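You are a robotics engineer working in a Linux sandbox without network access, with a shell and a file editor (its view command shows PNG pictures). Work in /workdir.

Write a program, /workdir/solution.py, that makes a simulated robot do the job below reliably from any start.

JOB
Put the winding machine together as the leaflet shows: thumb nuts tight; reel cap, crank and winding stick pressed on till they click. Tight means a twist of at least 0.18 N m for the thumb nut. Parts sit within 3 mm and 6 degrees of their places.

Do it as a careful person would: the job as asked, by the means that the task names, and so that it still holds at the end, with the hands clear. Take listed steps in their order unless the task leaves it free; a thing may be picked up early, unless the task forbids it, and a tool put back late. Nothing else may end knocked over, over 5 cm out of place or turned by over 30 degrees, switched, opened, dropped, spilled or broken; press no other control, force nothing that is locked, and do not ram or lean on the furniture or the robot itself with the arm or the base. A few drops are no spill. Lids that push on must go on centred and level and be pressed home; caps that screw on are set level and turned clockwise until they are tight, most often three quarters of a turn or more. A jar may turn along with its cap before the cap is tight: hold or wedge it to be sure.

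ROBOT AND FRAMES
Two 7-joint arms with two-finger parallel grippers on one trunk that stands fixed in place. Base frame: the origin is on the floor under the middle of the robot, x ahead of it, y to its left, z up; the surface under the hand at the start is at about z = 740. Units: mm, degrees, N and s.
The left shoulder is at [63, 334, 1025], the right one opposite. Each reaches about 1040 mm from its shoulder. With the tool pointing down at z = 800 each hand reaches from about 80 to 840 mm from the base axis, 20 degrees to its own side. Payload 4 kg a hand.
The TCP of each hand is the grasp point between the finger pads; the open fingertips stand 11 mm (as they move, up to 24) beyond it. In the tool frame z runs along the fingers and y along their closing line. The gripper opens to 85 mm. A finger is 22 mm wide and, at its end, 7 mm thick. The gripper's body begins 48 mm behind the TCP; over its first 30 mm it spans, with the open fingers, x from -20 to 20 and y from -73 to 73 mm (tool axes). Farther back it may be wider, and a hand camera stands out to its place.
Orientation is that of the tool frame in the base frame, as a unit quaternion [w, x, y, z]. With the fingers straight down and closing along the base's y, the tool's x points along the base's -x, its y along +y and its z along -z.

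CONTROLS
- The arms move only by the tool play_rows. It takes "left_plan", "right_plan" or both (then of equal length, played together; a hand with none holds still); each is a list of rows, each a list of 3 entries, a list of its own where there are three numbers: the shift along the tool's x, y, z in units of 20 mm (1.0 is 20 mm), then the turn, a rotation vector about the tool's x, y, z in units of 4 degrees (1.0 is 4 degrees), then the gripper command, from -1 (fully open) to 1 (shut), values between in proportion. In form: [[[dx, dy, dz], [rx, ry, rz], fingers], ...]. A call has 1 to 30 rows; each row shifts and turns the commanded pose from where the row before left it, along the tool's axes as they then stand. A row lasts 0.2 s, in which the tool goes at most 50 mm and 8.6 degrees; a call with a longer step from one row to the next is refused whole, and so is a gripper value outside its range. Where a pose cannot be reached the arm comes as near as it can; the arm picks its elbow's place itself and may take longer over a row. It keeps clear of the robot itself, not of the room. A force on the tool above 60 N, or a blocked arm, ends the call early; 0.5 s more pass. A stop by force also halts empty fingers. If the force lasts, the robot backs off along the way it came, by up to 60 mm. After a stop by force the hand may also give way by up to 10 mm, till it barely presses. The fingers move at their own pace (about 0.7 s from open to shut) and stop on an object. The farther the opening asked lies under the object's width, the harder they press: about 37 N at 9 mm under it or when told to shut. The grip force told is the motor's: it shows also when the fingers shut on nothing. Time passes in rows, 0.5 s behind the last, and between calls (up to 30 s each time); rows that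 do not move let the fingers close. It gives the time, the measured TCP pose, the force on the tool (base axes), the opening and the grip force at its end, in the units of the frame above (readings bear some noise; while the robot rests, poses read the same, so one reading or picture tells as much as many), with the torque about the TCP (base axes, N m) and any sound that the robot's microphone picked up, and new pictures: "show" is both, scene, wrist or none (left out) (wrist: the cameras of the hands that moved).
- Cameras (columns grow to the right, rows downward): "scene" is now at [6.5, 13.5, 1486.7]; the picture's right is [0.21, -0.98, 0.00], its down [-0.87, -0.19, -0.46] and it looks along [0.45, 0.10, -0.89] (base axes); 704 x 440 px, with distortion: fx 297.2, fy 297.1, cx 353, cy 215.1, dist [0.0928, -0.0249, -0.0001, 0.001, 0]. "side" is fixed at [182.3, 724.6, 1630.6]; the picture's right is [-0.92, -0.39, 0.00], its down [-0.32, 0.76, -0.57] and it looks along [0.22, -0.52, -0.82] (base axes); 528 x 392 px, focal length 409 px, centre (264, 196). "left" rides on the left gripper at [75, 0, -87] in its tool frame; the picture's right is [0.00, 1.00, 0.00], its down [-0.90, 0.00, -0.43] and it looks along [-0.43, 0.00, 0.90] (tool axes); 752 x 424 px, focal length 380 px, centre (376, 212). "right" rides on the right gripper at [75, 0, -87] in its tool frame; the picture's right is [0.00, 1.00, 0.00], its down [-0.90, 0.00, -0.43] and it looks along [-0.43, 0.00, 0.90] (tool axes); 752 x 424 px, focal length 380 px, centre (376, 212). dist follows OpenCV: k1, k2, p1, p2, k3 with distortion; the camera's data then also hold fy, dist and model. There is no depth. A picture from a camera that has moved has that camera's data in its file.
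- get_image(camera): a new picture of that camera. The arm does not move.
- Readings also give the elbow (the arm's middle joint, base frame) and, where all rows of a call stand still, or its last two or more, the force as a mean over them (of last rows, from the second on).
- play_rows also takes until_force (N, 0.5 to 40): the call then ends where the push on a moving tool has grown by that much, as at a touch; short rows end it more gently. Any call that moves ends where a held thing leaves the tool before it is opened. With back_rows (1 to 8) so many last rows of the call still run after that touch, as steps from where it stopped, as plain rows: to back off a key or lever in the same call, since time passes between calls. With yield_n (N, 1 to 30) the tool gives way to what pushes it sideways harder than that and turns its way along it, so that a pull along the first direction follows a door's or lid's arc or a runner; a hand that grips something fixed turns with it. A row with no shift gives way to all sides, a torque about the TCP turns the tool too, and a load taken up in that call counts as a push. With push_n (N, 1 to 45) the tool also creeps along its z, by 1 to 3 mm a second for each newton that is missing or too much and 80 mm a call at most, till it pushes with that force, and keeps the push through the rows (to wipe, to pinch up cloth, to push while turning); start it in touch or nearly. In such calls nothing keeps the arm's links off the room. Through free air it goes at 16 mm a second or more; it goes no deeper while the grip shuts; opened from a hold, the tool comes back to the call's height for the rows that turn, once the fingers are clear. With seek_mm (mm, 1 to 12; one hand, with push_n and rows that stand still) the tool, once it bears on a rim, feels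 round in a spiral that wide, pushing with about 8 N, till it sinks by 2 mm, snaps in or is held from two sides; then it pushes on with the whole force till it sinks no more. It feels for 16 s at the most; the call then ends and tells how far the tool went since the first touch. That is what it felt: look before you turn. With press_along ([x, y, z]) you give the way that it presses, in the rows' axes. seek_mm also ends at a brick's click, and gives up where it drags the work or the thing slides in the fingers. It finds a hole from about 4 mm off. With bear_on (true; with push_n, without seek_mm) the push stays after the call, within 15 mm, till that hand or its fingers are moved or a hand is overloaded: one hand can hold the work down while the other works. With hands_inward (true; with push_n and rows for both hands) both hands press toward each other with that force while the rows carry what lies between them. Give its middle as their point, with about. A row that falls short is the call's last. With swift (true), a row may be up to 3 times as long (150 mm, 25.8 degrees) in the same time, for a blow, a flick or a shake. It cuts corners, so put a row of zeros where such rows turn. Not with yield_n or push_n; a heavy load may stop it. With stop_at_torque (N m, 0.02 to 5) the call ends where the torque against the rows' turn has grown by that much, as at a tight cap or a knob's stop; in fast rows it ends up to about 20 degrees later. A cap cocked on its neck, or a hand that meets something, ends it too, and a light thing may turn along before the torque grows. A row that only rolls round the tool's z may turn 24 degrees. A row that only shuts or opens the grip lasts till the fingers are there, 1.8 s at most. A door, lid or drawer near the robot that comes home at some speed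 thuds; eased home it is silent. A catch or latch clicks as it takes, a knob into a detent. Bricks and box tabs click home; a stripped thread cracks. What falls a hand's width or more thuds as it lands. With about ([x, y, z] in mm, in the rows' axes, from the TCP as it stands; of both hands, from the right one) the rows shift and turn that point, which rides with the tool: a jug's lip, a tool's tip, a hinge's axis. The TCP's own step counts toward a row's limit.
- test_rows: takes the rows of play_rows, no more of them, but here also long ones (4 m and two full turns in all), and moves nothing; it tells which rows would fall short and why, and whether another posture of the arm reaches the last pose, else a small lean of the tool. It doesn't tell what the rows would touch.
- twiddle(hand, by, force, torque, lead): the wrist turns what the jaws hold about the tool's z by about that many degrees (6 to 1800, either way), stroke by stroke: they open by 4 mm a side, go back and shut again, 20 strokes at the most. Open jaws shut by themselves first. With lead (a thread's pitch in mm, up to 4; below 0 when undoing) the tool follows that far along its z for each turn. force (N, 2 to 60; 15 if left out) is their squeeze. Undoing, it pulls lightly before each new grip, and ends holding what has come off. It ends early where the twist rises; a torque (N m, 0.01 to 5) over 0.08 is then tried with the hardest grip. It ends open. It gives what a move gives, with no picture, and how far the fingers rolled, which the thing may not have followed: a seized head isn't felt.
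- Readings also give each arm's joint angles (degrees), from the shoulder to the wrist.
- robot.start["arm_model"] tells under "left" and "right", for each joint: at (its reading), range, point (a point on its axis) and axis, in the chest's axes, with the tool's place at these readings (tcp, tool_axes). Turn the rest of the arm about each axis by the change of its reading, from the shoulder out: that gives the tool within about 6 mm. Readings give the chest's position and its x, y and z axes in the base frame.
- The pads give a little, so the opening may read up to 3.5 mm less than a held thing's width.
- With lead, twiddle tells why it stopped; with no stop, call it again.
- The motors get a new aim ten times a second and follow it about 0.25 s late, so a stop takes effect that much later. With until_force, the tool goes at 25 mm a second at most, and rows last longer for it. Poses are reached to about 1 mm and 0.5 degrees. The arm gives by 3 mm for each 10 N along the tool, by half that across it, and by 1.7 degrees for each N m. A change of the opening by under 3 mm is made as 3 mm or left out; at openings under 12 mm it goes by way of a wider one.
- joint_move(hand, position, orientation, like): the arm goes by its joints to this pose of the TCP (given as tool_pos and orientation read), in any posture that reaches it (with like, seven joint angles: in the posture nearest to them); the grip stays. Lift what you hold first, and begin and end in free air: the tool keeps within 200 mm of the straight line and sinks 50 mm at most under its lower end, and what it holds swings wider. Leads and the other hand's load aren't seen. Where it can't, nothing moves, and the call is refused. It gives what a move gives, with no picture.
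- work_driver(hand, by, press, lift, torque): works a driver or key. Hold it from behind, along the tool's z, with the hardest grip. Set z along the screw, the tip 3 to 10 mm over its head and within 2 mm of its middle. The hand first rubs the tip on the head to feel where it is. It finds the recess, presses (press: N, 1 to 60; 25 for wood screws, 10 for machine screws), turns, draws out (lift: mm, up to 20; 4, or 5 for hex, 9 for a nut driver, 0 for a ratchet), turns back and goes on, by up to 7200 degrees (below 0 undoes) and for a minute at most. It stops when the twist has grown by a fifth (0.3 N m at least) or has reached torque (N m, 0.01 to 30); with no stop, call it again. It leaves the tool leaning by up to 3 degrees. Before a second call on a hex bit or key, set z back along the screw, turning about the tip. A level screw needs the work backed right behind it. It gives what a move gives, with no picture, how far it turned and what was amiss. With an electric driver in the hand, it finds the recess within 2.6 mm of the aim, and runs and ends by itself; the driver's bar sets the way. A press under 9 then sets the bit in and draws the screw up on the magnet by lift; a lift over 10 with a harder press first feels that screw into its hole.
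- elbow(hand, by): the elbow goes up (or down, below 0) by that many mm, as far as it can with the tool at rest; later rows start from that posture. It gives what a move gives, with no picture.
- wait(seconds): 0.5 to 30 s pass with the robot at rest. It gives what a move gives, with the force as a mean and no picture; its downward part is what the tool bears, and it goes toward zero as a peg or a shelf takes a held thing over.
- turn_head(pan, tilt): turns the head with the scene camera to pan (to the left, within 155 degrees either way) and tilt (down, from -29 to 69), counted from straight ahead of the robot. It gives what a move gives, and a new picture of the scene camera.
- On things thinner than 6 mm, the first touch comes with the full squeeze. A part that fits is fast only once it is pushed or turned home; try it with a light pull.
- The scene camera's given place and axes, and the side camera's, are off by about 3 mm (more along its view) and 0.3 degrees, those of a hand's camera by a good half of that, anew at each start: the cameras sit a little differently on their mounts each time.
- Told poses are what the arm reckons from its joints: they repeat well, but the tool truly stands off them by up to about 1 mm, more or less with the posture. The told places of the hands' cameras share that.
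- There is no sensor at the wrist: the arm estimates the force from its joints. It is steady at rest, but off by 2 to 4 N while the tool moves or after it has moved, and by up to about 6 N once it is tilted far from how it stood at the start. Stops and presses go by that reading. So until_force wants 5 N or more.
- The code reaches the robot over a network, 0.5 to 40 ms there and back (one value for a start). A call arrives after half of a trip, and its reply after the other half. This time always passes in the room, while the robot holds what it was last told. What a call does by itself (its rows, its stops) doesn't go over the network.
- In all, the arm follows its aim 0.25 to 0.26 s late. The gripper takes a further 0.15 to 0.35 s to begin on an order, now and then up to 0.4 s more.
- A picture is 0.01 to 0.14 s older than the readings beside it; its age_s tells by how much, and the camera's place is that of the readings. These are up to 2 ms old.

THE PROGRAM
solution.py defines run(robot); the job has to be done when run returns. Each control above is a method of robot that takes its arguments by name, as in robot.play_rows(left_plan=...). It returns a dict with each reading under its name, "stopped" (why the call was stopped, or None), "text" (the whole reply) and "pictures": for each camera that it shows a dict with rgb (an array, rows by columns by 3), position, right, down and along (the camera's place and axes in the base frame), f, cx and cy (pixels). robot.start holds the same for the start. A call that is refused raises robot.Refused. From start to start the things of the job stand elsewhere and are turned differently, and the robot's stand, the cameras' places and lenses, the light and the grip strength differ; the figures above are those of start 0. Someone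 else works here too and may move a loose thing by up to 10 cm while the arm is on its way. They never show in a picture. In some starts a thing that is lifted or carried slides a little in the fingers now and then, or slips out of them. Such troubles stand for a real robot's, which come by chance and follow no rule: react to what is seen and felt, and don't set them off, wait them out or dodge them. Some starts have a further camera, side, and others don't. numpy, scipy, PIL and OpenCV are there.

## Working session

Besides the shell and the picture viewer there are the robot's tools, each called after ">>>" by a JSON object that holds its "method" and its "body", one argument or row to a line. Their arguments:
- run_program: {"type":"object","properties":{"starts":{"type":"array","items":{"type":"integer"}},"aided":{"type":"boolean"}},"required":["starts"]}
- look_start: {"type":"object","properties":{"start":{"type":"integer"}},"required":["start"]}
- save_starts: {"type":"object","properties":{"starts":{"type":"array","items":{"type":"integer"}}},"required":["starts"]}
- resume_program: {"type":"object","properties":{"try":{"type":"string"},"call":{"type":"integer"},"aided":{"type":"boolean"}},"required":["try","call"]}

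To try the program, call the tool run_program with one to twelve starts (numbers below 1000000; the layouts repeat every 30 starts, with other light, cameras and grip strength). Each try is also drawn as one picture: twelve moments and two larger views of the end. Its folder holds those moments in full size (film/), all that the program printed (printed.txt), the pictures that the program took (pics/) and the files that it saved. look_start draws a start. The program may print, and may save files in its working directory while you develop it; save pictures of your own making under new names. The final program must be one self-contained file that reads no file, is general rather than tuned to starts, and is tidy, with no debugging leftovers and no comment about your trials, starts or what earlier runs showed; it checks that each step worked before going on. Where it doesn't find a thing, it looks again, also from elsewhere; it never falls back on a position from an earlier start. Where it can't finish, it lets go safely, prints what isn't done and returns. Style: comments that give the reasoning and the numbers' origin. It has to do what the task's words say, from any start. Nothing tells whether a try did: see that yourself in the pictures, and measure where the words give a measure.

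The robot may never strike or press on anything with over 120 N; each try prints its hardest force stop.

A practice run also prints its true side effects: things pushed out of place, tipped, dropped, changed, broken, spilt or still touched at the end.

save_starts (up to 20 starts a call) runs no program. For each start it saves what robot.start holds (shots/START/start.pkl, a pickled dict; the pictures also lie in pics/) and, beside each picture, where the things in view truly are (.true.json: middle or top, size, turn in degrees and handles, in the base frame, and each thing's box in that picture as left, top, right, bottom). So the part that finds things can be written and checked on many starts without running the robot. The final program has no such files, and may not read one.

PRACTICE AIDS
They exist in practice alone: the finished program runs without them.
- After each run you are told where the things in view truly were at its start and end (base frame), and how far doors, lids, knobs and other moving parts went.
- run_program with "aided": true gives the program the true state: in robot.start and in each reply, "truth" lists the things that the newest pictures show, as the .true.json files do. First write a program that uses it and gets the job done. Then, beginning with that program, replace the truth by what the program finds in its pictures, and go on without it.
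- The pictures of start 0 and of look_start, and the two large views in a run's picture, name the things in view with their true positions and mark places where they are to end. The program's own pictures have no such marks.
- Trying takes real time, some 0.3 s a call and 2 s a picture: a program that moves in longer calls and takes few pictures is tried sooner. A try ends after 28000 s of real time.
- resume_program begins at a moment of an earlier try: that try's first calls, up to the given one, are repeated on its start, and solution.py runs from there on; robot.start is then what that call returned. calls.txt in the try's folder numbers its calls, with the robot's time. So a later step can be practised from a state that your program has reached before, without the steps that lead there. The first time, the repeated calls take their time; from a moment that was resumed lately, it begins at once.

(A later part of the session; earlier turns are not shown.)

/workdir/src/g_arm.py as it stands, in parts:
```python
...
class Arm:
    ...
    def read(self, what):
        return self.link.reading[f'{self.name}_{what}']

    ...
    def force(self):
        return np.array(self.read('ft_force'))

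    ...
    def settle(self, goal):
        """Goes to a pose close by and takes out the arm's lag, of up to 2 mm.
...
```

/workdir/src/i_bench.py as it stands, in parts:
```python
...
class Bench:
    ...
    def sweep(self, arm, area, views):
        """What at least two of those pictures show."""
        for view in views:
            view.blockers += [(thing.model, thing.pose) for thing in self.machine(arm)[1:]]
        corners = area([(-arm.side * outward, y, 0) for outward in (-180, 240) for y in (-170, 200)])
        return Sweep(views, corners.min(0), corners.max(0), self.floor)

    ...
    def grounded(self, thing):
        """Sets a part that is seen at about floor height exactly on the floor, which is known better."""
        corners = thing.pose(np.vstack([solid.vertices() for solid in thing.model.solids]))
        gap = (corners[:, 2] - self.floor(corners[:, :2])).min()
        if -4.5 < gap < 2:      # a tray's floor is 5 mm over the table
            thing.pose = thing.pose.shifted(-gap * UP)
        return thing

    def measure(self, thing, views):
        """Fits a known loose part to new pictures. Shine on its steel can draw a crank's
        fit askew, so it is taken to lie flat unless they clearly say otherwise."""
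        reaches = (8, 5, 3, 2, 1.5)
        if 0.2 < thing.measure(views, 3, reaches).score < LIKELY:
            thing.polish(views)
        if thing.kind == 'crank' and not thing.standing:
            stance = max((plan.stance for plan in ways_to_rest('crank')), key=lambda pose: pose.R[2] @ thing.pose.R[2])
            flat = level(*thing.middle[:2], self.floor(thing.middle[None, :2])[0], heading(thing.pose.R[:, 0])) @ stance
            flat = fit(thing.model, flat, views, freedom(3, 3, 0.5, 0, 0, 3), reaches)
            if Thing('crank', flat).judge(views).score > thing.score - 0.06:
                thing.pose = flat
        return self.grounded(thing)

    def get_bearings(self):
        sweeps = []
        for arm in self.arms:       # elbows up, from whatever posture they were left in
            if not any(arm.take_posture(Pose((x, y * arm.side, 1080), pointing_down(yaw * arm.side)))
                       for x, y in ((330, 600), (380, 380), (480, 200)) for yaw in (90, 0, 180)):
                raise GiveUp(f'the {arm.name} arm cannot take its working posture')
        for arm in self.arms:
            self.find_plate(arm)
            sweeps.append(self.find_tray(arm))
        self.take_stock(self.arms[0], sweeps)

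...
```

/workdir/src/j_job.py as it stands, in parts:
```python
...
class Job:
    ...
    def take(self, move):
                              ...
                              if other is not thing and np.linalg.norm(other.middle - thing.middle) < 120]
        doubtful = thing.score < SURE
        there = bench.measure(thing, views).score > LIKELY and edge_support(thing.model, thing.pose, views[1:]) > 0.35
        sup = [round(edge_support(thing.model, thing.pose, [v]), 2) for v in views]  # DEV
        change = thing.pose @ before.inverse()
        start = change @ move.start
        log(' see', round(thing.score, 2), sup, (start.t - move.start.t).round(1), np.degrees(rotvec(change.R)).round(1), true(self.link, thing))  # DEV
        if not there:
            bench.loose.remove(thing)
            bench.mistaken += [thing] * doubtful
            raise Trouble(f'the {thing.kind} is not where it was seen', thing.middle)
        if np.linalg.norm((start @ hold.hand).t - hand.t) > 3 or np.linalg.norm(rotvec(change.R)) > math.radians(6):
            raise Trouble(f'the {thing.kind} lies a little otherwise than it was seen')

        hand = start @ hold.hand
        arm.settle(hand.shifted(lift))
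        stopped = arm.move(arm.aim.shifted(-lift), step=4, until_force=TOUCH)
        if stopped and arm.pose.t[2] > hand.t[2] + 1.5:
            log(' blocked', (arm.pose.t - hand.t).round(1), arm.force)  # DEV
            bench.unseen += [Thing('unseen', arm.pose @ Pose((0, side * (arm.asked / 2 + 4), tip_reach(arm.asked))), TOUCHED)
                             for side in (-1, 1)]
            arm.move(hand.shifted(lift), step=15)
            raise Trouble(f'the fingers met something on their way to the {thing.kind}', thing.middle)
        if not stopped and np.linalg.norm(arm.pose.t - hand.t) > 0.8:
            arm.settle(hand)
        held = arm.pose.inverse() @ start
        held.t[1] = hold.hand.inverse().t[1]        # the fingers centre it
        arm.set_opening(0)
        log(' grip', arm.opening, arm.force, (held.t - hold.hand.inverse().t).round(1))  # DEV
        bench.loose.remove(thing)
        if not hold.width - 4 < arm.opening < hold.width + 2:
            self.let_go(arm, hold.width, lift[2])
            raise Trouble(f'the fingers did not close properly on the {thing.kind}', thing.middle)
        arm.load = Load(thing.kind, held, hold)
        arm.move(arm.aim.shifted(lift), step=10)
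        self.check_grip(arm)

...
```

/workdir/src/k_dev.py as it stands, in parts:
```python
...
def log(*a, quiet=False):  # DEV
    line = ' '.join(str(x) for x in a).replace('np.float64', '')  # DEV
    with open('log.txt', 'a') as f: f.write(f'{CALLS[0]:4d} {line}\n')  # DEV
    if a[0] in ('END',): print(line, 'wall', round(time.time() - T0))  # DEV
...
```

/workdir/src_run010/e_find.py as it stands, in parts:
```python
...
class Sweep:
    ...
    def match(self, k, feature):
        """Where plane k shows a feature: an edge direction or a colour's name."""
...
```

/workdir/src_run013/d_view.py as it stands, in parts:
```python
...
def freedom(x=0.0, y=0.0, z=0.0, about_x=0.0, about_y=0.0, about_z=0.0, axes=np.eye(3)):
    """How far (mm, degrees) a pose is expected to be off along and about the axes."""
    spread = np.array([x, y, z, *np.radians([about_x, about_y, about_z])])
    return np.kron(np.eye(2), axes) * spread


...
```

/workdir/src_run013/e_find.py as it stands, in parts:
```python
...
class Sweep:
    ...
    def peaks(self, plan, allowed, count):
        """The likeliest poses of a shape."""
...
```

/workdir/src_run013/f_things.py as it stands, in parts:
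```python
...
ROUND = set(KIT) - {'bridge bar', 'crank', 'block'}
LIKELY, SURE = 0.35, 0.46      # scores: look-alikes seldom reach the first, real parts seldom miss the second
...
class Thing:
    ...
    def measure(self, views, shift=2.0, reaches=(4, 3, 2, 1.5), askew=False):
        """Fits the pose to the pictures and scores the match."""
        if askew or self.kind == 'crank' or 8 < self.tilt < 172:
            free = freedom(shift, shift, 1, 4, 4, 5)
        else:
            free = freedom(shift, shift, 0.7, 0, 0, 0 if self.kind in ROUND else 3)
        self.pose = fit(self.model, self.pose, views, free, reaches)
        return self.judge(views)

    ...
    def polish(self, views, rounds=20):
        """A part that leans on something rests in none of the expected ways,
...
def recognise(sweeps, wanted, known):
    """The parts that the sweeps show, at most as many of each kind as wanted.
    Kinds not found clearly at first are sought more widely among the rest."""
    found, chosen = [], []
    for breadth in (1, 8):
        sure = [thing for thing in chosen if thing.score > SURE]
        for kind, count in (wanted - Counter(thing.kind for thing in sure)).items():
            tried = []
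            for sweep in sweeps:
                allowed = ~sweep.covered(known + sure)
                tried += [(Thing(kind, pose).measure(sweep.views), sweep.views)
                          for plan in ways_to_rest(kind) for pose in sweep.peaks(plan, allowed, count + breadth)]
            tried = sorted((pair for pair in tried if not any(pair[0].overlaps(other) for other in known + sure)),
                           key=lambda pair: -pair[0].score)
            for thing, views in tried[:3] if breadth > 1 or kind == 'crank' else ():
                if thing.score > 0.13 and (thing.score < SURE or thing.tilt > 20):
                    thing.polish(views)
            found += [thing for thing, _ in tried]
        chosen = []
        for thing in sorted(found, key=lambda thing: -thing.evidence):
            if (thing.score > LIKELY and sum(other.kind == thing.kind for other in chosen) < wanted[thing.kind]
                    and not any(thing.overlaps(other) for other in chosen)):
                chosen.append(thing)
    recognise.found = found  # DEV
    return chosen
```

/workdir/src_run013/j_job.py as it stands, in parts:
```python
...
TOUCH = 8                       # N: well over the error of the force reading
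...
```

```bash
cd /workdir && cat src/d_view.py src/b_shapes.py; cat dev.py; cat stats.py; ls runs; df -h . | tail -1; nproc
```

```text
# ---------------------------------------------------------------- pictures

class View:
    """One picture with its camera. blockers are (model, pose) pairs that may
    hide things in it."""

    def __init__(self, picture, mount_error=Pose(), grey=(4.3, 0, 0), blockers=()):
        axes = np.column_stack([picture['right'], picture['down'], picture['along']])
        self.told = Pose(picture['position'], Rotation.from_matrix(axes).as_matrix())
        self.camera = self.told @ mount_error
        self.focal = np.array([picture['f'], picture.get('fy', picture['f'])])
        self.centre = np.array([picture['cx'], picture['cy']]) - 0.5
        self.dist = picture.get('dist')
        self.rgb = np.array(picture['rgb'], np.uint8)
        self.grey = np.array(grey, np.float32)
        self.blockers, self.mask = list(blockers), None
        self.size = np.array(self.rgb.shape[1::-1])
        # Brightness and two colour differences: shadows hardly show in the latter.
        mix = np.array([[0.33, 0.34, 0.33], [0.8, -0.8, 0], [0.4, 0.4, -0.8]], np.float32)
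        self.tones = cv2.GaussianBlur(self.rgb.astype(np.float32) @ mix.T, (0, 0), 0.7)

    def pixels(self, local):
        """Pixels of points given in the camera's frame."""
        xy = local[..., :2] / np.maximum(local[..., 2:], 1)
        if self.dist is not None:
            k1, k2, p1, p2, k3 = self.dist
            x, y = xy[..., 0], xy[..., 1]
            r2 = np.minimum(x * x + y * y, 2.5)
            gain = 1 + r2 * (k1 + r2 * (k2 + r2 * k3))
            xy = np.stack([x * gain + 2 * p1 * x * y + p2 * (r2 + 2 * x * x),
                           y * gain + p1 * (r2 + 2 * y * y) + 2 * p2 * x * y], -1)
        return xy * self.focal + self.centre

    def project(self, points):
        return self.pixels(self.camera.local(points))

    def sees(self, points, border=4):
        uv = self.project(points)
        seen = ((uv > border) & (uv < self.size - 1 - border)).all(-1)
        for model, pose in self.blockers:
            if seen.any():
                seen[seen] = ~model.hides(pose.local(points[seen]), pose.local(self.camera.t), 0.3)
        return seen

    def open_area(self):
        """1 for the pixels that show the room, 0 for the border and the hand."""
        if self.mask is None:
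            self.mask = np.pad(np.ones(self.size[::-1] - 4, np.uint8), 2)
            for model, pose in self.blockers[:1]:
                for solid in model.solids:
                    local = self.camera.local(pose(solid.vertices()))
                    if local[:, 2].max() > 40:
                        local[:, 2] = np.maximum(local[:, 2], 10)
                        cv2.fillConvexPoly(self.mask, cv2.convexHull(self.pixels(local).astype(np.int32)), 0)
        return self.mask

    def normals(self, points, tangents):
        """Unit normals, in the picture, of edges given in space."""
        along = unit(self.project(points + 0.1 * tangents) - self.project(points) + 1e-12)
        return np.column_stack([-along[:, 1], along[:, 0]])

    def edges(self, model, pose):
        points, tangents, weights = model.edges(pose.local(self.camera.t))
        points, tangents = pose(points), tangents @ pose.R.T
        seen = self.sees(points)
        return points[seen], tangents[seen], weights[seen]

    def find_edges(self, points, tangents, reach):
        """Looks across each expected edge, about reach pixels either way. Gives
        the normals, the offsets of the likeliest edges and their clearness (0..1)."""
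        uv, normal = self.project(points), self.normals(points, tangents)
        along = np.column_stack([normal[:, 1], -normal[:, 0]])
        offsets = np.arange(-math.ceil(reach) - 2, math.ceil(reach) + 2.1, 0.5)
        across = uv[:, None] + offsets[None, :, None] * normal[:, None]
        profile = np.mean([sample(self.tones, across + s * along[:, None]) for s in (-1.2, 0, 1.2)], 0)
        # Slope per pixel, relative to the brightness there.
        slope = np.linalg.norm(profile[:, 2:] - profile[:, :-2], axis=-1)
        slope /= profile[..., 0].mean(1, keepdims=True) + 15
        before, middle, after = slope[:, :-2], slope[:, 1:-1], slope[:, 2:]
        clear = np.where((middle >= before) & (middle > after), middle ** 2 / (middle ** 2 + 0.04 ** 2), 0)
        places = offsets[2:-2] + 0.25 * (after - before) / np.maximum(2 * middle - before - after, 1e-6)
        nearness = np.exp(-0.5 * (offsets[2:-2] / (0.6 * reach)) ** 2)
        rows, best = np.arange(len(points)), np.argmax(clear * np.sqrt(middle) * nearness, 1)
        return normal, np.clip(places[rows, best], -reach - 2, reach + 2), clear[rows, best]

    def jacobian(self, points, normal, pivot):
        """Pixels moved along the normal per mm and per radian about pivot."""
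        uv = self.project(points)
        gradient = np.column_stack([((self.project(points + 0.01 * e) - uv) * normal).sum(1) / 0.01
                                    for e in np.eye(3)])
        return np.hstack([gradient, np.cross(points - pivot, gradient)])


def sample(image, uv):
    image, uv = np.asarray(image, np.float32), np.asarray(uv, np.float32)
    return cv2.remap(image, uv[..., 0], uv[..., 1], cv2.INTER_LINEAR, borderMode=cv2.BORDER_REPLICATE)


def freedom(x=0.0, y=0.0, z=0.0, about_x=0.0, about_y=0.0, about_z=0.0, axes=np.eye(3)):
    """How far (mm, degrees) a pose is expected to be off along and about the axes."""
    spread = np.array([x, y, z, *np.radians([about_x, about_y, about_z])])
    return np.kron(np.eye(2), axes) * spread


def robust_solve(A, b, weights, scale, so_far):
    """Least squares that shrugs off outliers; the unknowns are in units of
    their expected spread, which pulls so_far + step toward zero."""
    step = np.zeros(A.shape[1])
    for width in (3 * scale, 2 * scale, scale, scale):
        w = weights / (1 + ((b - A @ step) / width) ** 2) ** 2
        step = np.linalg.solve((A.T * w) @ A + np.eye(len(step)), (A.T * w) @ b - so_far)
    return step


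def fit(model, pose, views, free, reaches=(4, 3, 2, 1.5, 1.5)):
    """Moves the pose within free till the model's edges lie on the pictures'."""
    start, pivot, total = pose, pose(model.middle), np.zeros(free.shape[1])
    for reach in reaches:
        rows = []
        for view in views:
            points, tangents, weights = view.edges(model, pose)
            if len(points):
                normal, offset, clear = view.find_edges(points, tangents, reach)
                rows.append((view.jacobian(points, normal, pose(model.middle)) @ free, offset, weights * clear))
        if not rows:
            break
        A, b, w = (np.concatenate(column) for column in zip(*rows))
        total += robust_solve(A, b, w, 0.7 * reach, total)
        pose = start.twisted(free @ total, pivot)
    return pose


def edge_support(model, pose, views, weakest=False):
    """The share of the model's visible edges that the pictures show within
    about a pixel; with weakest, of those that run in the worst shown direction."""
    rows = [np.zeros((0, 3))]
    for view in views:
        points, tangents, weights = view.edges(model, pose)
        if len(points):
            normal, offset, clear = view.find_edges(points, tangents, 1.5)
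            rows.append(np.column_stack([weights * clear * np.exp(-0.5 * offset ** 2), weights, np.arctan2(*normal.T)]))
    found, expected, angles = np.vstack(rows).T
    share = float(found.sum() / max(expected.sum(), 1))
    if not weakest:
        return share
    # Fans 60 degrees wide; one with few edges in it leans toward the overall share.
    fans = np.abs(np.sin(angles - np.radians(np.arange(0, 180, 15))[:, None])) < 0.5
    return float(((fans @ found + 3 * share) / (fans @ expected + 3)).min())

# ---------------------------------------------------------------- shapes

def ring(radius, z, centre=(0, 0), spacing=2.0):
    """Points round a level circle, their tangents and their outward directions."""
    n = max(12, 4 * round(math.pi * radius / spacing / 2))
    a = (np.arange(n) + 0.5) * 2 * math.pi / n
    out = np.column_stack([np.cos(a), np.sin(a), np.zeros(n)])
    return out * radius + [centre[0], centre[1], z], np.cross(UP, out), out


def segment(a, b, spacing=2.0):
    """Points along a line and their tangents."""
    a, b = np.array(a, float), np.array(b, float)
    n = max(1, round(np.linalg.norm(b - a) / spacing))
    return a + np.outer((np.arange(n) + 0.5) / n, b - a), np.tile(unit(b - a), (n, 1))


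class Lathe:
    """A turned solid. The profile lists (radius, height, colour of the band
    that begins there) from the bottom up; a level band is a face."""

    def __init__(self, profile, centre=(0, 0), rims=None):
        self.profile, self.centre = profile, np.array([centre[0], centre[1], 0.0])
        self.r = np.array([p[0] for p in profile], float)
        self.z = np.array([p[1] for p in profile], float)
        self.rims = range(len(profile)) if rims is None else rims
        self.lo = self.centre + [-self.r.max(), -self.r.max(), self.z.min()]
        self.hi = self.centre + [self.r.max(), self.r.max(), self.z.max()]

    def contains(self, points, margin=0.0):
        p = points - self.centre
        radius = np.interp(p[..., 2], self.z + 1e-6 * np.arange(len(self.z)), self.r)
        return ((p[..., 2] > self.z[0] - margin) & (p[..., 2] < self.z[-1] + margin)
                & (p[..., 0] ** 2 + p[..., 1] ** 2 < np.maximum(radius + margin, 0) ** 2))

    def vertices(self):
        return np.vstack([ring(r, z, self.centre, 1.0)[0] for r, z in zip(self.r, self.z)])

    def creases(self, spacing):
        return [ring(self.r[i], self.z[i], self.centre, spacing)[:2] for i in self.rims if self.r[i] > 0]

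    def flanks(self, eye, spacing):
        """The lines along which the view from eye grazes each band."""
        e, lines = eye - self.centre, []
        for r0, z0, r1, z1 in zip(self.r, self.z, self.r[1:], self.z[1:]):
            if z1 - z0 < 2:
                continue
            cosine = (r0 + (r1 - r0) / (z1 - z0) * (e[2] - z0)) / max(math.hypot(e[0], e[1]), 1e-6)
            for side in (-1, 1) if abs(cosine) < 1 else ():
                a = math.atan2(e[1], e[0]) + side * math.acos(cosine)
                out = np.array([math.cos(a), math.sin(a), 0])
                lines.append(segment(self.centre + r0 * out + z0 * UP, self.centre + r1 * out + z1 * UP, spacing))
        return lines

    def skin(self, spacing):
        """Surface points, their normals and their colour, band by band."""
        for (r0, z0, colour), (r1, z1, _) in zip(self.profile, self.profile[1:]):
            length = math.hypot(r1 - r0, z1 - z0)
            n = max(1, round(length / spacing))
            for s in (np.arange(n) + 0.5) / n:
                points, _, out = ring(r0 + s * (r1 - r0), z0 + s * (z1 - z0), self.centre, spacing)
                yield points, (out * (z1 - z0) - UP * (r1 - r0)) / length, colour


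class Box:
    """A box whose edges are rounded with the radius given."""

    def __init__(self, lo, hi, colour=None, rounding=0.0):
        self.lo, self.hi = np.array(lo, float), np.array(hi, float)
        self.colour, self.rounding = colour, rounding

    def contains(self, points, margin=0.0):
        beyond = np.maximum(self.lo - points, points - self.hi) + self.rounding
        outside = np.sqrt((np.maximum(beyond, 0) ** 2).sum(-1))
        return outside + np.minimum(beyond.max(-1), 0) < self.rounding + margin

    def vertices(self):
        return np.stack(np.meshgrid(*zip(self.lo, self.hi)), -1).reshape(-1, 3)

    def corners(self, spacing):
        """The twelve lines round which the edges are rounded, each with its way out."""
        lo, hi = self.lo + self.rounding, self.hi - self.rounding
        for along in np.eye(3):
            for i, j in ((-1, -1), (-1, 1), (1, -1), (1, 1)):
                out = i * np.roll(along, 1) + j * np.roll(along, 2)
                yield (*segment(np.where(out > 0, hi, lo), np.where(out + along > 0, hi, lo), spacing), out)

    def creases(self, spacing):
        return [] if self.rounding else [line[:2] for line in self.corners(spacing)]

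    def flanks(self, eye, spacing):
        lines = []
        for points, tangents, out in self.corners(spacing) if self.rounding else ():
            normal = unit(np.cross(tangents[0], eye - points[0]))
            normal *= np.sign(normal @ out)
            if (normal * out > -1e-9).all():
                lines.append((points + self.rounding * normal, tangents))
        return lines

    def skin(self, spacing):
        counts = np.maximum(1, np.round((self.hi - self.lo) / spacing)).astype(int)
        ticks = [lo + (np.arange(n) + 0.5) / n * (hi - lo) for lo, hi, n in zip(self.lo, self.hi, counts)]
        for k in range(3):
            for sign, bound in ((-1, self.lo), (1, self.hi)):
                axes = [[bound[k]] if i == k else ticks[i] for i in range(3)]
                points = np.stack(np.meshgrid(*axes), -1).reshape(-1, 3)
                yield points, np.tile(sign * np.eye(3)[k], (len(points), 1)), self.colour


class Model:
    """Solids, plus marks: lines on their faces, such as the mouths of holes."""

    def __init__(self, solids, marks=(), spacing=2.0, crease_weight=0.4):
        self.solids, self.spacing, self.crease_weight = solids, spacing, crease_weight
        self.lo = np.min([s.lo for s in solids], 0)
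        self.hi = np.max([s.hi for s in solids], 0)
        self.middle, self.radius = (self.lo + self.hi) / 2, np.linalg.norm(self.hi - self.lo) / 2
        self.marks = [mark[:2] for mark in marks]
        self.creases = [line for s in solids for line in s.creases(spacing)]
        bands = [band for s in solids for band in s.skin(2 * spacing)]
        self.skin = np.vstack([b[0] for b in bands])
        self.normals = np.vstack([b[1] for b in bands])
        self.colours = np.concatenate([[b[2] or ''] * len(b[0]) for b in bands])

    def contains(self, points, margin=0.0):
        inside = np.zeros(points.shape[:-1], bool)
        near = ((points > self.lo - margin) & (points < self.hi + margin)).all(-1)
        if near.any():
            close = points[near]
            inside[near] = np.any([s.contains(close, margin) for s in self.solids], 0)
        return inside

    def hides(self, points, eye, margin=-0.25):
        """Which points are behind this model for the eye (all in the model's frame)."""
        rays = unit(eye - points)
        with np.errstate(divide='ignore', invalid='ignore'):
            a, b = (self.lo - margin - points) / rays, (self.hi + margin - points) / rays
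        enter = np.maximum(np.fmin(a, b).max(1), 0)
        leave = np.minimum(np.fmax(a, b).min(1), np.linalg.norm(eye - points, axis=1) - 25)
        hidden, hit = np.zeros(len(points), bool), leave > enter
        if hit.any():
            steps = enter[hit, None] + np.outer(leave[hit] - enter[hit], np.linspace(0.01, 1, 32) ** 1.5)
            hidden[hit] = self.contains(points[hit, None] + steps[..., None] * rays[hit, None], margin).any(1)
        return hidden

    def facing(self, eye):
        """Indices of the coloured skin points that the eye sees fairly squarely."""
        shown = np.flatnonzero(((unit(eye - self.skin) * self.normals).sum(1) > 0.35) & (self.colours != ''))
        return shown[~self.hides(self.skin[shown], eye)]

    def edges(self, eye):
        """Visible edge points, tangents and weights. Outlines and marks count
        fully; a crease between two faces of one colour may hardly show."""
        flanks = [line for s in self.solids for line in s.flanks(eye, self.spacing)]
        lines = self.creases + flanks + self.marks
        points, tangents = (np.vstack([line[k] for line in lines]) for k in (0, 1))
        crease = np.arange(len(points)) < sum(len(line[0]) for line in self.creases)
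        inward = self.contains(points + unit(points - eye), -0.02)
        weights = np.where(crease & inward, self.crease_weight, 1.0)
        keep = ~self.hides(points, eye) & (weights > 0)
        return points[keep], tangents[keep], weights[keep]

"""dev helpers: exec the sources into this namespace"""
import glob,pickle,json,sys,time,os
for _f in sorted(glob.glob('/workdir/src/[a-y]_*.py')): exec(compile(open(_f).read(),_f,'exec'))
from PIL import Image
def PK(f): return pickle.load(open(f,'rb'))['pic']
def overlay(view,items,box=None,sc=3,gain=1.3,pad=14):
    """items: (model,pose[,colour])"""
    pts=[(view.project(view.edges(it[0],it[1])[0]),view.edges(it[0],it[1])[2],it[2] if len(it)>2 else (0,255,0)) for it in items]
    if box is None:
        c=view.project(items[0][1](items[0][0].skin)); box=(*(c.min(0)-pad),*(c.max(0)+pad))
    x0,y0,x1,y1=[int(v) for v in box]; x0=min(max(x0,0),view.size[0]-8);y0=min(max(y0,0),view.size[1]-8);x1=max(min(x1,view.size[0]),x0+8);y1=max(min(y1,view.size[1]),y0+8)
    im=np.clip(view.rgb[y0:y1,x0:x1]*gain,0,255).astype('uint8')
    im=cv2.resize(im,None,fx=sc,fy=sc,interpolation=cv2.INTER_CUBIC)
    for uv,w,col in pts:
        for (u,v),ww in zip(uv,w):
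            cv2.circle(im,(int(((u-x0+.5)*sc-.5)*16),int(((v-y0+.5)*sc-.5)*16)),16 if sc>1.5 else 8,col if ww==1 else (255,0,255),-1,cv2.LINE_AA,4)
    return np.ascontiguousarray(im[::-1,::-1]) if view.dist is None else im
def sheet(ims,out='/tmp/m.png',width=1600):
    x=y=h=0;pos=[]
    for m in ims:
        if x+m.shape[1]>width and x: x=0;y+=h;h=0
        pos.append((x,y));x+=m.shape[1]+2;h=max(h,m.shape[0]+2)
    W=np.zeros((y+h,max(p[0]+m.shape[1] for p,m in zip(pos,ims)),3),'uint8')
    for (x,y),m in zip(pos,ims): W[y:y+m.shape[0],x:x+m.shape[1]]=m
    Image.fromarray(W).save(out)
def label(im,s):
    im=np.ascontiguousarray(im)
    for i,t in enumerate(s.split('\n')): cv2.putText(im,t,(2,12+13*i),0,0.42,(255,255,0),1,cv2.LINE_AA)
    return im
def PIC(f):
    """picture dict from a run's png"""
    d=json.load(open(f[:-4]+'.json')); d={k:(np.array(v) if isinstance(v,list) else v) for k,v in d.items()}
    d['rgb']=np.array(Image.open(f).convert('RGB')); return d
def WV(f,mount=Pose(),opening=85):
    v=View(PIC(f),mount); v.tool=v.told@HAND_CAMERA.inverse(); v.blockers.append((hand_model(opening),v.tool)); return v
def survey_of(run,hand):
    c=pickle.load(open(f'{run}/cal.pkl','rb'))[hand]
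    fs=sorted(glob.glob(f'{run}/pics/*_{hand}.png'))[1:]
    m=Pose(*c['mount'])
    return [WV(f,m) for f in fs],Pose(*c['plate']),Pose(*c['tray'])
def tune(build,params,cases,free,steps=(1,.5,.25),rounds=2):
    """coordinate ascent on edge support; cases: [pose,views]"""
    def score(p,refit=True):
        m=build(**p); s=0
        for c in cases:
            q=fit(m,c[0],c[1],free,(2,1.5)); s+=edge_support(m,q,c[1])
        return s/len(cases)
    for st in steps:
        for _ in range(rounds):
            m=build(**params)
            for c in cases: c[0]=fit(m,c[0],c[1],free)
            best=score(params)
            for k in params:
                for d in (st,-st):
                    moved=False
                    while True:
                        p=dict(params); p[k]+=d; s=score(p)
                        if s>best+1e-4: best=s;params=p;moved=True
                        else: break
                    if moved: break
            print(st,round(best,3),params,flush=True)
    return params
NAMES = {'drive wheel': 'drive wheel', 'idler wheel': 'idler wheel', 'spindle wheel': 'spindle wheel', 'spacer sleeve': 'sleeve', 'bridge bar': 'bridge bar', 'tension disc': 'disc',
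         'tension spring': 'spring', 'strip reel': 'reel', 'guide roller': 'roller', 'thumb nut': 'thumb nut', 'reel cap': 'cap', 'hand crank': 'crank'}
TRUTH=pickle.load(open('/workdir/truth30.pkl','rb'))
def truth_of(run): return [dict(t,kind=NAMES[t['name']]) for t in TRUTH[int(run.split('start')[1])%30]]
RUNS=sorted(glob.glob('/workdir/runs/00[79]_*'))
def load_sweeps(run):
  sweeps=[];known=[]
  for hand in ('left','right'):
    V,plate,tr=survey_of(run,hand); V=V[3:7]; side=1 if hand=='left' else -1
    tray=locate(FELT,Pose([*tr.t[:2],745],tr.R),V)
    g=tray(np.stack([*np.meshgrid(np.linspace(-110,110,20),np.linspace(-120,120,20)),np.zeros((20,20))],-1).reshape(-1,3))
    g=np.median(np.vstack([log_colour(sample(v.rgb,v.project(g[v.sees(g)])[None])[0]) for v in V if v.sees(g).any()]),0)
    for v in V: v.grey=g
    def floor(plan,tray=tray):
        q=(plan-tray.t[:2])@tray.R[:2,:2]; return np.where((np.abs(q)<(128,143)).all(-1),745.,740.)
    c=tray([(-side*x,y,0) for x in (-150,270) for y in (-170,200)])
    sweeps.append(Sweep(V,c.min(0),c.max(0),floor)); known+=[Thing('tray',tray,RIM),Thing('plate',plate,PLATE)]
  return sweeps,known,plate
def show(th,V,n=2,sc=3):
    V2=[v for v in V if v.sees(th.pose(th.model.skin)).mean()>.5][:n]
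    return [label(overlay(v,[(th.model,th.pose)],sc=sc,pad=16),f'{th.kind} t{th.tilt:.0f}\n{th.score:.2f} e{edge_support(th.model,th.pose,[v]):.2f} c{colour_support(th.model,th.pose,[v]):.2f}') for v in V2]
def load_full(run):
  """sweeps of a full-job run (3 plate + 5 tray pictures per arm)"""
  sweeps=[];known=[]; cf=run+'/cal2.pkl'; cache=pickle.load(open(cf,'rb')) if os.path.exists(cf) else {}
  L=[l for l in open(run+'/log.txt') if ' plate left' in l or ' plate right' in l or ' tray ' in l]
  num=lambda s:[float(x) for x in s.replace('[',' ').replace(']',' ').split()[3:]]
  for hand in ('left','right'):
    side=1 if hand=='left' else -1; fs=sorted(glob.glob(f'{run}/pics/*_{hand}.png'))[1:9]
    if hand not in cache:
      p=num([l for l in L if 'plate '+hand in l][0]); t=num([l for l in L if 'tray '+hand in l][0])
      m,plate,_=calibrate([WV(f) for f in fs[:3]],level(*p[3:7]))
      V=[WV(f,m) for f in fs[3:]]
      tray=max([locate(FELT,level(t[0],t[1],745,y),V) for y in (-98,-90,-82)],key=lambda q:edge_support(FELT,q,V))
      cache[hand]=[(x.t,x.R) for x in (m,plate,tray)]; pickle.dump(cache,open(cf,'wb'))
    m,plate,tray=[Pose(*x) for x in cache[hand]]; V=[WV(f,m) for f in fs[3:]]
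    felt=tray([(x,y,0) for x in range(-110,111,11) for y in range(-120,121,12)])
    g=np.median(log_colour(np.vstack([sample(v.rgb,v.project(felt)[None])[0][v.sees(felt)] for v in V])),0)
    for v in V: v.grey=g
    def floor(plan,tray=tray):
        q=(plan-tray.t[:2])@tray.R[:2,:2]; return np.where((np.abs(q)<(128,143)).all(-1),tray.t[2],740.)
    c=tray([(-side*(x+30),y,0) for x in (-180,240) for y in (-170,200)])
    sweeps.append(Sweep(V,c.min(0),c.max(0),floor)); known+=[Thing('tray',tray,RIM),Thing('plate',plate,PLATE)]
  return sweeps,known,plate
def load_any(run): return load_sweeps(run) if os.path.exists(run+'/cal.pkl') else load_full(run)
RUNS+=sorted(glob.glob('/workdir/runs/010_*'))
import sys,re,glob,numpy as np
def vec(s): return np.array([float(x) for x in s.split()])
for d in sorted(glob.glob(f'runs/{sys.argv[1]}_*'),key=lambda d:int(d.split('start')[1])):
    L=open(d+'/log.txt').read().split('\n'); kind='';o=[];seeks=[]
    for l in L:
        w=l.split()
        if len(w)<2: continue
        V=[vec(x) for x in re.findall(r'\[([-\d. ]+)\]',l)]
        if w[1]=='>': kind=' '.join(w[2:4]).replace(' left','').replace(' right','')[:7]+('*' if 'prepare' in l else ''); o+= [f'{kind}'] if 'prepare' in l else []
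        elif w[1]=='see':
            if float(w[2])<.45: o.append(f'{kind} see {w[2]}')
        elif w[1]=='hover' and 'TRUE' in l and 'stick' not in kind:
            if np.linalg.norm(V[0][:2])>1.6 or abs(V[0][2])>2.5: o.append(f'{kind} hoverr {V[0]}')
        elif w[1]=='seek': seeks.append(kind)
        elif w[1]=='seen':
            s=float(l.split(']')[1].split()[1])
            if s<.55 or abs(V[0][2])>2.8: o.append(f'{kind} seen {V[0][2]} {s}')
        elif w[1]=='TROUBLE': o.append(f'{w[0]}!'+' '.join(w[2:])[:60])
        elif w[1]=='END': o.append(' '.join(w[1:]))
    print(d.split('start')[1],'; '.join(o),'| seeks',','.join(seeks))
003_start0
004_start0
005_start23
006_start28
007_start1
007_start5
007_start8
008_start16
009_start33
009_start36
009_start40
009_start42
009_start47
009_start48
009_start53
009_start54
010_start60
010_start63
010_start72
010_start76
011_start102
011_start103
011_start106
011_start90
011_start91
011_start92
011_start93
011_start94
011_start95
011_start96
011_start97
011_start98
012_start120
012_start121
012_start124
012_start125
012_start126
012_start128
012_start131
012_start132
012_start133
013_start129
013_start130
013_start134
013_start135
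013_start137
013_start138
013_start139
013_start140
013_start141
013_start142
013_start162
013_start163
014_start139
015_start139
016_start143
016_start144
016_start145
016_start146
016_start147
016_start148
016_start149
016_start150
016_start153
016_start167
016_start169
016_start192
/dev/vda        252G  3.8G   78G   5% /
2
```

```bash
cd /workdir && cp -r src src_run016 && for s in 153; do echo == $s; grep -n -E "thumb nut|twiddle|down|seek" runs/016_start$s/log.txt | sed -n 1,200p | grep -A8 "thumb nut" | cut -c1-220 | head -60; done; echo; echo == 145; grep -A22 "> stick" runs/016_start145/log.txt | cut -c1-200 | head -50
```

```text
== 153
7:  35 found thumb nut [574. 121. 752.] 0 0.49
8:  35 found thumb nut [571. 181. 752.] 0 0.47
16:  53  down [-0.8  0.3  1.1] [-1.8 -1.   4.7] 
26:  75  down [-0.4  0.2 15.3] [-0.3 -1.8 -0.3] stopped in row 6 (right hand): the force on the tool changed by as much as was asked; the commanded pose now l
27:  76  seek [ 2.6 -0.1 -0.7] [ 0.  -0.3  0.7] the right tool went since the first touch: [-0.6, -3.2, -16.2] | stopped in row 3 (right hand): it sank and bears again, or is held from two sides; the commanded pose is no
39: 100  down [ 0.9  0.5 -0. ] [-0.4 -1.8  0.1] stopped in row 13 (right hand): the force on the tool changed by as much as was asked; the commanded pose now 
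46: 122  down [-0.1 -0.7 -0.4] [-1.1 -1.6  5.1] 
53: 143  down [-0.6  0.2 38.7] [ 0.5 -1.1 -0.3] stopped in row 7 (right hand): the force on the tool changed by as much as was asked; the commanded pose now l
54: 144  seek [ 2.3 -0.1 -1.9] [-0.1  0.1 -0.2] the right tool went since the first touch: [-0.4, -2.9, -40.5] | stopped in row 3 (right hand): it sank and bears again, or is held from two sides; the commanded pose is no
66: 171  down [ 0.5 -1.  -1.4] [ 0.6 -2.1  6.7] 
--
88: 221 > thumb nut right direct worth 13.7 tilt 0 hand [ 0.   0.  28.4] 0 t 423.8
94: 242  down [-0.9 -0.1 12.2] [-0.5 -1.4 -0.8] stopped in row 7 (right hand): the force on the tool changed by as much as was asked; the commanded pose now l
95: 243  seek [ 1.8 -0.1  6.6] [ 0.2 -1.1  0.1] the right tool went since the first touch: [0.5, -2.5, -5.4] | stopped in row 3 (right hand): it sank and bears again, or is held from two sides; the commanded pose is now 
96: 244   twiddle 0.2 [ 0.6 -1.9 -0.8] 39.7 -91.6 fingers rolled: 700.0 | strokes: 5 511.1
98: 249   twiddle 0.2 [ 0.4 -1.3 -1.1] 38.4 -91.4 fingers rolled: 700.0 | strokes: 5 569.3
99: 254   twiddle 0.2 [ 0.3 -1.  -0.8] 39.7 -91.2 fingers rolled: 700.0 | strokes: 5 627.9
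100: 259   twiddle 0.2 [ 0.1 -1.1 -0.7] 38.4 -17.9 fingers rolled: 72.0 | strokes: 3 | stopped: the twist at the wrist rose to the torque asked for 650.9
101: 262   twiddle 0.33 [ 0.7 -0.5  0.1] 38.4 34.4 fingers rolled: 30.0 | strokes: 1 661.5
102: 266 > thumb nut right direct worth 12.8 tilt 0 hand [ 0.   0.  28.4] 0 t 666.5
109: 284  down [1.7 0.3 9.7] [-0.6 -2.6 -1.7] stopped in row 7 (right hand): the force on the tool changed by as much as was asked; the commanded pose now l
110: 285   twiddle 0.2 [4.9 0.5 3.7] 0.0 1.1 fingers rolled: 260.0 | strokes: 2 | stopped: the grip shut on nothing 718.6
111: 290   twiddle 0.2 [ 0.8 -1.8  4. ] 14.1 -100.0 fingers rolled: 416.0 | strokes: 5 | stopped: it turns too hard, or the strokes slip, at about 0.11 N m 780.2
112: 295   twiddle 0.2 [ 0.3 -2.1  1.5] 14.4 -8.4 fingers rolled: 437.0 | strokes: 7 | stopped: it turns too hard, or the strokes slip, at about 0.16 N m 845.2
113: 300   twiddle 0.2 [ 0.3 -3.   3. ] 14.1 -72.8 fingers rolled: 700.0 | strokes: 7 917.3
115: 305   twiddle 0.2 [ 0.2 -2.2  1.6] 14.1 -48.6 fingers rolled: 493.0 | strokes: 9 996.8
116: 309   twiddle 0.2 [-0.3 -1.3  0.1] 14.4 -67.9 fingers rolled: 315.0 | strokes: 6 | stopped: it turns too hard, or the strokes slip, at about 0.16 N m 1046.9
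117: 314   twiddle 0.2 [-1.2 -2.6  0.2] 14.1 -155.1 fingers rolled: 610.0 | strokes: 8 1118.8
--
147: 404 > thumb nut left direct worth 14.3 tilt 0 hand [ 0.   0.  28.4] 0 t 1300.2
154: 423  down [ 0.1 -0.3  7.9] [-0.7 -0.1  1.3] stopped in row 9 (left hand): the force on the tool changed by as much as was asked; the commanded pose now li
155: 424   twiddle 0.2 [0.4 0.9 1.5] 38.4 36.4 fingers rolled: 700.0 | strokes: 6 1387.5
156: 429   twiddle 0.2 [ 0.6 -0.1  1.5] 38.7 35.6 fingers rolled: 700.0 | strokes: 6 1451.2
157: 434   twiddle 0.2 [ 0.5 -0.4 -0.7] 38.4 36.4 fingers rolled: 700.0 | strokes: 6 1515.5
158: 438   twiddle 0.2 [ 0.5  0.  -0.8] 38.4 121.3 fingers rolled: 61.0 | strokes: 3 | stopped: the twist at the wrist rose to the torque asked for 1534.0
159: 441   twiddle 0.33 [0.5 0.3 0.1] 39.0 82.2 fingers rolled: 30.0 | strokes: 1 1543.7
165: 465  down [-0.4  0.1 -0.1] [-2.6 -3.4  0.3] 
173: 489  down [0.4 0.3 1.1] [-1.1 -1.1  0.3] stopped in row 17 (right hand): the force on the tool changed by as much as was asked; the commanded pose now 
--
251: 666 FINAL thumb nut [ 2.  -0.8 -0. ] 0 
252: 666 FINAL thumb nut [-31.3 109.8 -38. ] 180 
253: 666 FINAL thumb nut [ 2.3 -0.7 -0. ] 0 

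== 145
 464 > stick right direct worth 13.7 tilt 0 hand [ 0.   0.  26.2] 0 t 1400.0
 469  see 0.76 [0.93, 0.87] [ 0.5 -0.   2.1] [0. 0. 0.] TRUE mb nut [139.5 138.4   5.5] 
 474  grip 27.6 [0.5 2.3 2.1] [ 0.4  0.  -0.2]
 478    slides [0.94 0.73 0.71 0.51] [-1.6  0.2  0.3]
 478    hover 27.6 TRUE  wheel [ -0.4  -1.1 -61.5] 
 478  plate [-0.2  0.4  0.3] 0.86
 482  down [-0.8  0.3  4.7] [ 1.1 -0.2  1.4] stopped in row 8 (right hand): the force on the tool changed by as much as was asked; the commanded pose now l
 483   press 16 [ 1.2  1.2 -0.7] [-1.5 -2.1 15.2] 27.6 
 484   press 25 [ -0.5   1.3 -11.7] [-2.2 -0.5 21.6] 27.6 
 485   press 35 [ 0.2  1.6 -9.4] [-2.8 -2.  34.3] 27.2 
 486   press 45 [ 0.1  0.  -0.4] [-2.1 -1.7 45.2] 27.2 
 487   press 45 [-0.1  0.   0. ] [-0.7 -1.  44.9] 27.2 
 488   ease [6.  6.9 4.5] 27.2 
 490     astray [-3.8 -2.9  6.5] [ 0.6 -0.9  0.2]
 496   top [ 0.2  0.2 -1.7] [-0.5  1.1  0.9]
 497   press 25 [  2.6   0.7 -30.5] [-3.6  0.2 16.8] 0.0 
 498   press 35 [  1.7  -1.7 -14.9] [-0.7 -3.3 33.3] 0.0 
 499   press 45 [ 0.1 -0.7 -0.5] [-0.9 -3.  44.4] 0.0 
 500   press 45 [-0.4 -0.8 -0.5] [ 0.5 -2.7 44. ] 0.0 
 501   ease [0.5 4.1 5.8] 0.0 
 502     astray [-2.4 -0.6  5.2] [ 0.4 -0.6 -0.2]
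 504 TROUBLE the stick is not home
 504 > stick left direct worth 14.8 tilt 0 hand [ 0.   0.  26.2] 0 t 1470.8
 509  see 0.1 [0.18, 0.39] [0.8 3.6 0.5] [0. 0. 0.] TRUE  wheel [ -1.   -6.1 -48.1] tilt=5
 509 TROUBLE the stick is not where it was seen
 550 found block [ 395. -259.  748.] 0 0.57
 598     astray [-2.7 -0.6  1.9] [ 0.   0.  -0.2]
 630 FINAL drive wheel [0.6 0.6 0.5] 2 
 630 FINAL idler wheel [ 0.1  0.6 -0. ] 0 
 630 FINAL spindle wheel [1.6 0.6 0.5] 5 
 630 FINAL sleeve [ 0.1 -0.4 -0. ] 0 
 630 FINAL sleeve [-0.9 -0.4 -0. ] 0 
 630 FINAL bridge bar [ 0.1  0.6 -0. ] 0 -90.0
 630 FINAL disc [-0.9  0.6 -0. ] 0 
 630 FINAL disc [ 0.1  0.6 -0. ] 0 
 630 FINAL spring [ 0.1  0.6 -0. ] 0 
 630 FINAL reel [-0.9 -0.4 -0. ] 0 
 630 FINAL roller [-0.9  0.6 -0. ] 0 
 630 FINAL thumb nut [ 0.1  0.6 -0. ] 0 
 630 FINAL thumb nut [ 0.1  0.6 -0. ] 0 
 630 FINAL thumb nut [ 0.1  0.6 -0. ] 0 
 630 FINAL cap [ 0.1  0.6 -0. ] 0 
 630 FINAL crank [1.9 0.6 0.1] 2 -91.0
 630 END 16 1708.0
```

```bash
cd /workdir && for s in 143 144 146 147 148 149 150 169 192; do echo == $s; grep -A12 "> stick" runs/016_start$s/log.txt | grep -E "down|press|top|ease|seek|HEARD" | cut -c1-110; done; echo == 147; grep " crank " runs/016_start147/log.txt | tail -8 | cut -c1-200; grep FINAL runs/016_start147/log.txt | tail -4
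```

```text
== 143
 583  down [0.4 0.2 4.8] [ 0.1 -0.7  2.3] stopped in row 7 (right hand): the force on the tool changed by as m
 584   press 16 [ 0.9 -0.2 -1.4] [-2.9 -2.9 15.3] 28.0 
 585    HEARD snap
 585   press 25 [ -0.4   1.7 -12.7] [-2.3 -1.8 19.9] 27.6 heard: snap
 586   ease [1.  0.9 4.6] 27.6 
== 144
 498  down [-0.2  0.6  4.5] [-0.6  1.2  0. ] stopped in row 8 (right hand): the force on the tool changed by a
 499    HEARD snap
 499   press 16 [ 0.5 -0.1 -5. ] [-3.9 -1.5 13.6] 27.6 heard: snap
 500   ease [-2.1 -0.7  5.3] 27.6 
== 146
 601  down [ 0.2 -0.2  5.9] [-2.6  0.4 -2.5] stopped in row 7 (right hand): the force on the tool changed by a
 602   press 16 [ 0.6  1.2 -4.6] [-6.6 -0.4 14.6] 28.1 
 603    HEARD snap
 603   press 25 [ 0.2  0.6 -9.5] [-6.4 -1.3 24.4] 27.5 heard: snap
 604   ease [-1.1  2.1  5.7] 27.5 
== 147
 495  down [-0.5 -0.   4.5] [-1.2  0.5  1.1] stopped in row 7 (right hand): the force on the tool changed by a
 496    HEARD snap
 496   press 16 [ 0.3  0.2 -4.9] [-4.1 -2.4 15.9] 27.6 heard: snap
 497   ease [-1.4  0.   5. ] 27.6 
== 148
 566  down [-0.7 -0.4  3.3] [0.5 0.2 0.9] stopped in row 8 (right hand): the force on the tool changed by as m
 567    HEARD snap
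 567   press 16 [ 0.5  1.3 -4.3] [-2.8 -2.4 15.5] 28.1 heard: snap
 568   ease [0.8 0.2 4. ] 28.1 
== 149
 553  down [0.3 0.6 4.8] [0.  1.3 0.4] stopped in row 7 (right hand): the force on the tool changed by as much
 554    HEARD snap
 554   press 16 [ 1.   0.4 -5.4] [-1.  0. 16.] 28.0 heard: snap
 555   ease [0.6 1.9 5.2] 28.0 
== 150
 565  down [0.2 0.6 4.7] [-0.9  0.6  1. ] stopped in row 7 (right hand): the force on the tool changed by as m
 566   press 16 [ 0.4  0.8 -2.1] [-2.9 -3.  14.9] 27.9 
 567    HEARD snap
 567   press 25 [ -0.2   0.8 -11.9] [-5.7 -3.  24.5] 27.5 heard: snap
 568   ease [-1.1  1.5  4.9] 27.5 
== 169
 558  down [-0.5  0.5  5.6] [ 0.   1.  -1.8] stopped in row 7 (right hand): the force on the tool changed by a
 559   press 16 [ 0.2  0.9 -2. ] [-2.9  0.8 15.6] 27.9 
 560    HEARD snap
 560   press 25 [-0.5  0.  -4.8] [-3.4 -0.6 24.2] 27.9 heard: snap
 561   ease [1.1 2.5 4.5] 27.9 
== 192
 606  down [-0.7 -0.3  8.8] [0.5 0.  0. ] stopped in row 6 (right hand): the force on the tool changed by as m
 607  seek [ 0.4 -0.9  2.4] [ 1.  -0.8  0.2] the right tool went since the first touch: [-0.9, -1.3, -6.7] | s
 608    HEARD snap
 608   press 16 [ 0.4  1.3 -3.1] [-2.7 -1.6 15. ] 28.2 heard: snap
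 609   ease [0.1 0.5 4.8] 28.2 
== 147
 458    hover 20.0 TRUE  crank [-1.7  0.6  0.5] tilt=1 yaw=-91.0
 502  crank right [2.5 0.5 0.1] 1.2 0.72 TRUE  crank [-0.9 -1.5  0.4] tilt=2 yaw=-90.0
 513  crank right [2.1 0.4 0. ] 0.8 0.73 TRUE  crank [-0.9 -1.5  0.4] tilt=2 yaw=-90.0
 524  crank right [2.  0.2 0. ] 0.8 0.75 TRUE  crank [-1.2 -1.5  0.4] tilt=2 yaw=-90.0
 535  crank right [1.6 0.9 1.2] 0.7 0.74 TRUE  crank [-0.8 -1.3  0.4] tilt=2 yaw=-90.0
 546  crank right [2.4 0.4 0.3] 1.1 0.72 TRUE  crank [-0.9 -1.4  0.4] tilt=2 yaw=-90.0
 557  crank right [2.3 0.3 0. ] 1.1 0.72 TRUE  crank [-0.7 -1.4  0.5] tilt=2 yaw=-90.0
 569 FINAL crank [3.6 0.  0.1] 3 -90.0
 569 FINAL thumb nut [ 0.9 -0.  -0. ] 0 
 569 FINAL thumb nut [ 0.8 -0.  -0. ] 0 
 569 FINAL cap [ 0.9 -0.  -0. ] 0 
 569 FINAL crank [3.6 0.  0.1] 3 -90.0
```

```bash
cd /workdir && python3 - <<'EOF'
import re
def sub(f, a, b):
    s=open(f).read(); assert s.count(a)==1,(f,a,s.count(a)); open(f,'w').write(s.replace(a,b))
# C: keep the stance unless the match is poor
sub('src/f_things.py','''        """Fits the pose to the pictures and scores the match."""
        if askew or self.kind == 'crank' or 8 < self.tilt < 172:
            free = freedom(shift, shift, 1, 4, 4, 5)
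        else:
            free = freedom(shift, shift, 0.7, 0, 0, 0 if self.kind in ROUND else 3)
''','''        """Fits the pose to the pictures and scores the match. Unless askew, it keeps its stance."""
        if askew:
            free = freedom(shift, shift, 1, 4, 4, 5)
        else:
            free = freedom(shift, shift, 0.7, 0, 0, 0 if self.kind in ROUND and self.standing else 3)
''')
sub('src/f_things.py','''                tried += [(Thing(kind, pose).measure(sweep.views), sweep.views)
                          for plan in ways_to_rest(kind) for pose in sweep.peaks(plan, allowed, count + breadth)]
''','''                things = [Thing(kind, pose) for plan in ways_to_rest(kind)
                          for pose in sweep.peaks(plan, allowed, count + breadth)]
                tried += [(thing.measure(sweep.views, askew=kind == 'crank' or 8 < thing.tilt < 172), sweep.views)
                          for thing in things]
''')
s=open('src/i_bench.py').read()
a=s.index('    def measure(self, thing, views):'); b=s.index('    def get_bearings')
s=s[:a]+'''    def measure(self, thing, views):
        """Fits a known loose part to new pictures. Shine on steel can draw a
        fit askew, so it keeps its stance as long as that matches them."""
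        if 0.2 < thing.measure(views, 3, (8, 5, 3, 2, 1.5)).score < LIKELY:
            thing.polish(views)
        return self.grounded(thing)

'''+s[b:]
open('src/i_bench.py','w').write(s)
sub('src/j_job.py','''        if stopped and arm.pose.t[2] > hand.t[2] + 1.5:
            log(' blocked', (arm.pose.t - hand.t).round(1), arm.force)  # DEV
''','''        if not stopped and np.linalg.norm(arm.pose.t - hand.t) > 0.8:
            arm.settle(hand)
        bench.loose.remove(thing)
        if arm.pose.t[2] > hand.t[2] + 1.5 or arm.force[2] > TOUCH + 2:
            log(' blocked', (arm.pose.t - hand.t).round(1), arm.force)  # DEV
''')
sub('src/j_job.py','''        if not stopped and np.linalg.norm(arm.pose.t - hand.t) > 0.8:
            arm.settle(hand)
        held = ''','''        held = ''')
sub('src/j_job.py','''        bench.loose.remove(thing)
        if not hold.width - 4''','''        if not hold.width - 4''')
EOF
grep -h " grip " runs/01[36]_*/log.txt | python3 -c "
import sys,re,numpy as np
A=[];B=[]
for l in sys.stdin:
    V=[np.array([float(x) for x in s.split()]) for s in re.findall(r'\[([-\d. ]+)\]',l)]
    A.append(V[0]);B.append(V[1])
A=np.array(A);B=np.array(B);print(len(A),np.sort(A[:,2])[-8:],np.sort(np.abs(B[:,2]))[-8:])"
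cat t_blk.py | head -30; cat par.sh; cat t_det.py
```

```text
from dev import *
ims=[]
for run in ['runs/007_start8','runs/007_start5','runs/007_start1']:
    V,plate,tr=survey_of(run,'right'); V=V[3:]
    p=fit(FELT,Pose([*tr.t[:2],745],tr.R),V,freedom(10,10,0,0,0,2),(14,10,7,5,3,2))
    print(p.t,heading(p.R[:,0]),edge_support(FELT,p,V))
    s=int(run.split('start')[1]); T=pickle.load(open('truth30.pkl','rb'))[s]
    for t in T:
        if t['centre'][1]<0: print('  ',t['name'],p.local(t['centre']).round(1))
    if s==1: continue
    for z,v in ((12,V[1]),(12,V[4]),(8,V[1]),(8,V[5])):
        ys=np.arange(135,55,-.25) if z==12 else np.arange(-45,-125,-.25)
        X,Y=np.meshgrid(np.arange(-100,100,.25),ys)
        r=np.clip(sample(v.rgb,v.project(p(np.stack([X,Y,X*0+z],-1))))*1.2,0,255).astype('uint8')
        r[(Y%10==0)&(X%10==0)]=(0,255,0);r[((Y%50==0)|(X%50==0))&((X+Y)%2==0)]=(0,255,0)
        ims.append(r)
sheet(ims,width=1700)
#!/bin/bash
export OMP_NUM_THREADS=1 OPENBLAS_NUM_THREADS=1; (python3 $1 0 2 > /tmp/a.txt 2>&1 & python3 $1 1 2 > /tmp/b.txt 2>&1; wait); cat /tmp/a.txt /tmp/b.txt | sed 's/np.float64//g'
from dev import *
for run in RUNS[int(sys.argv[1])::int(sys.argv[2])]:
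  t0=time.time(); sweeps,known,plate=load_any(run)
  ch=recognise(sweeps,KIT,known); found=recognise.found; T=truth_of(run); o=[]
  for th in ch:
    d=min([np.linalg.norm(th.middle-t['centre']) for t in T if t['kind']==th.kind] or [0])
    riv=max([(f.evidence-th.evidence,f.kind,round(f.tilt),round(f.score,2)) for f in found if f is not th and f.overlaps(th) and (f.kind!=th.kind or angle_between(f.pose.R[:,2],th.pose.R[:,2])>30)] or [(-9,)])
    V=sweeps[int(th.middle[1]<plate.t[1])].views
    if th.score<.5 or th.tilt>3 or d>2.5 or riv[0]>-.25: o.append(f"{th.kind[:7]} {th.score:.2f}(e{edge_support(th.model,th.pose,V):.2f} c{colour_support(th.model,th.pose,V):.2f})"+(f" t{th.tilt:.0f}" if th.tilt>3 else '')+(f" ERR{d:.0f}" if d>2.5 else '')+(f" RIV{riv[0]:.2f}{riv[1:]}" if riv[0]>-.25 else ''))
  rest=max([(round(f.score,2),f.kind,round(f.tilt)) for f in found if not any(f.overlaps(c) for c in ch+known)])
  print(run[-7:],len(ch),f'{time.time()-t0:.0f}s',', '.join(o),'| rest',rest,flush=True)Traceback (most recent call last):
  File "<string>", line 6, in <module>
    A.append(V[0]);B.append(V[1])
                            ~^^^
IndexError: list index out of range
```

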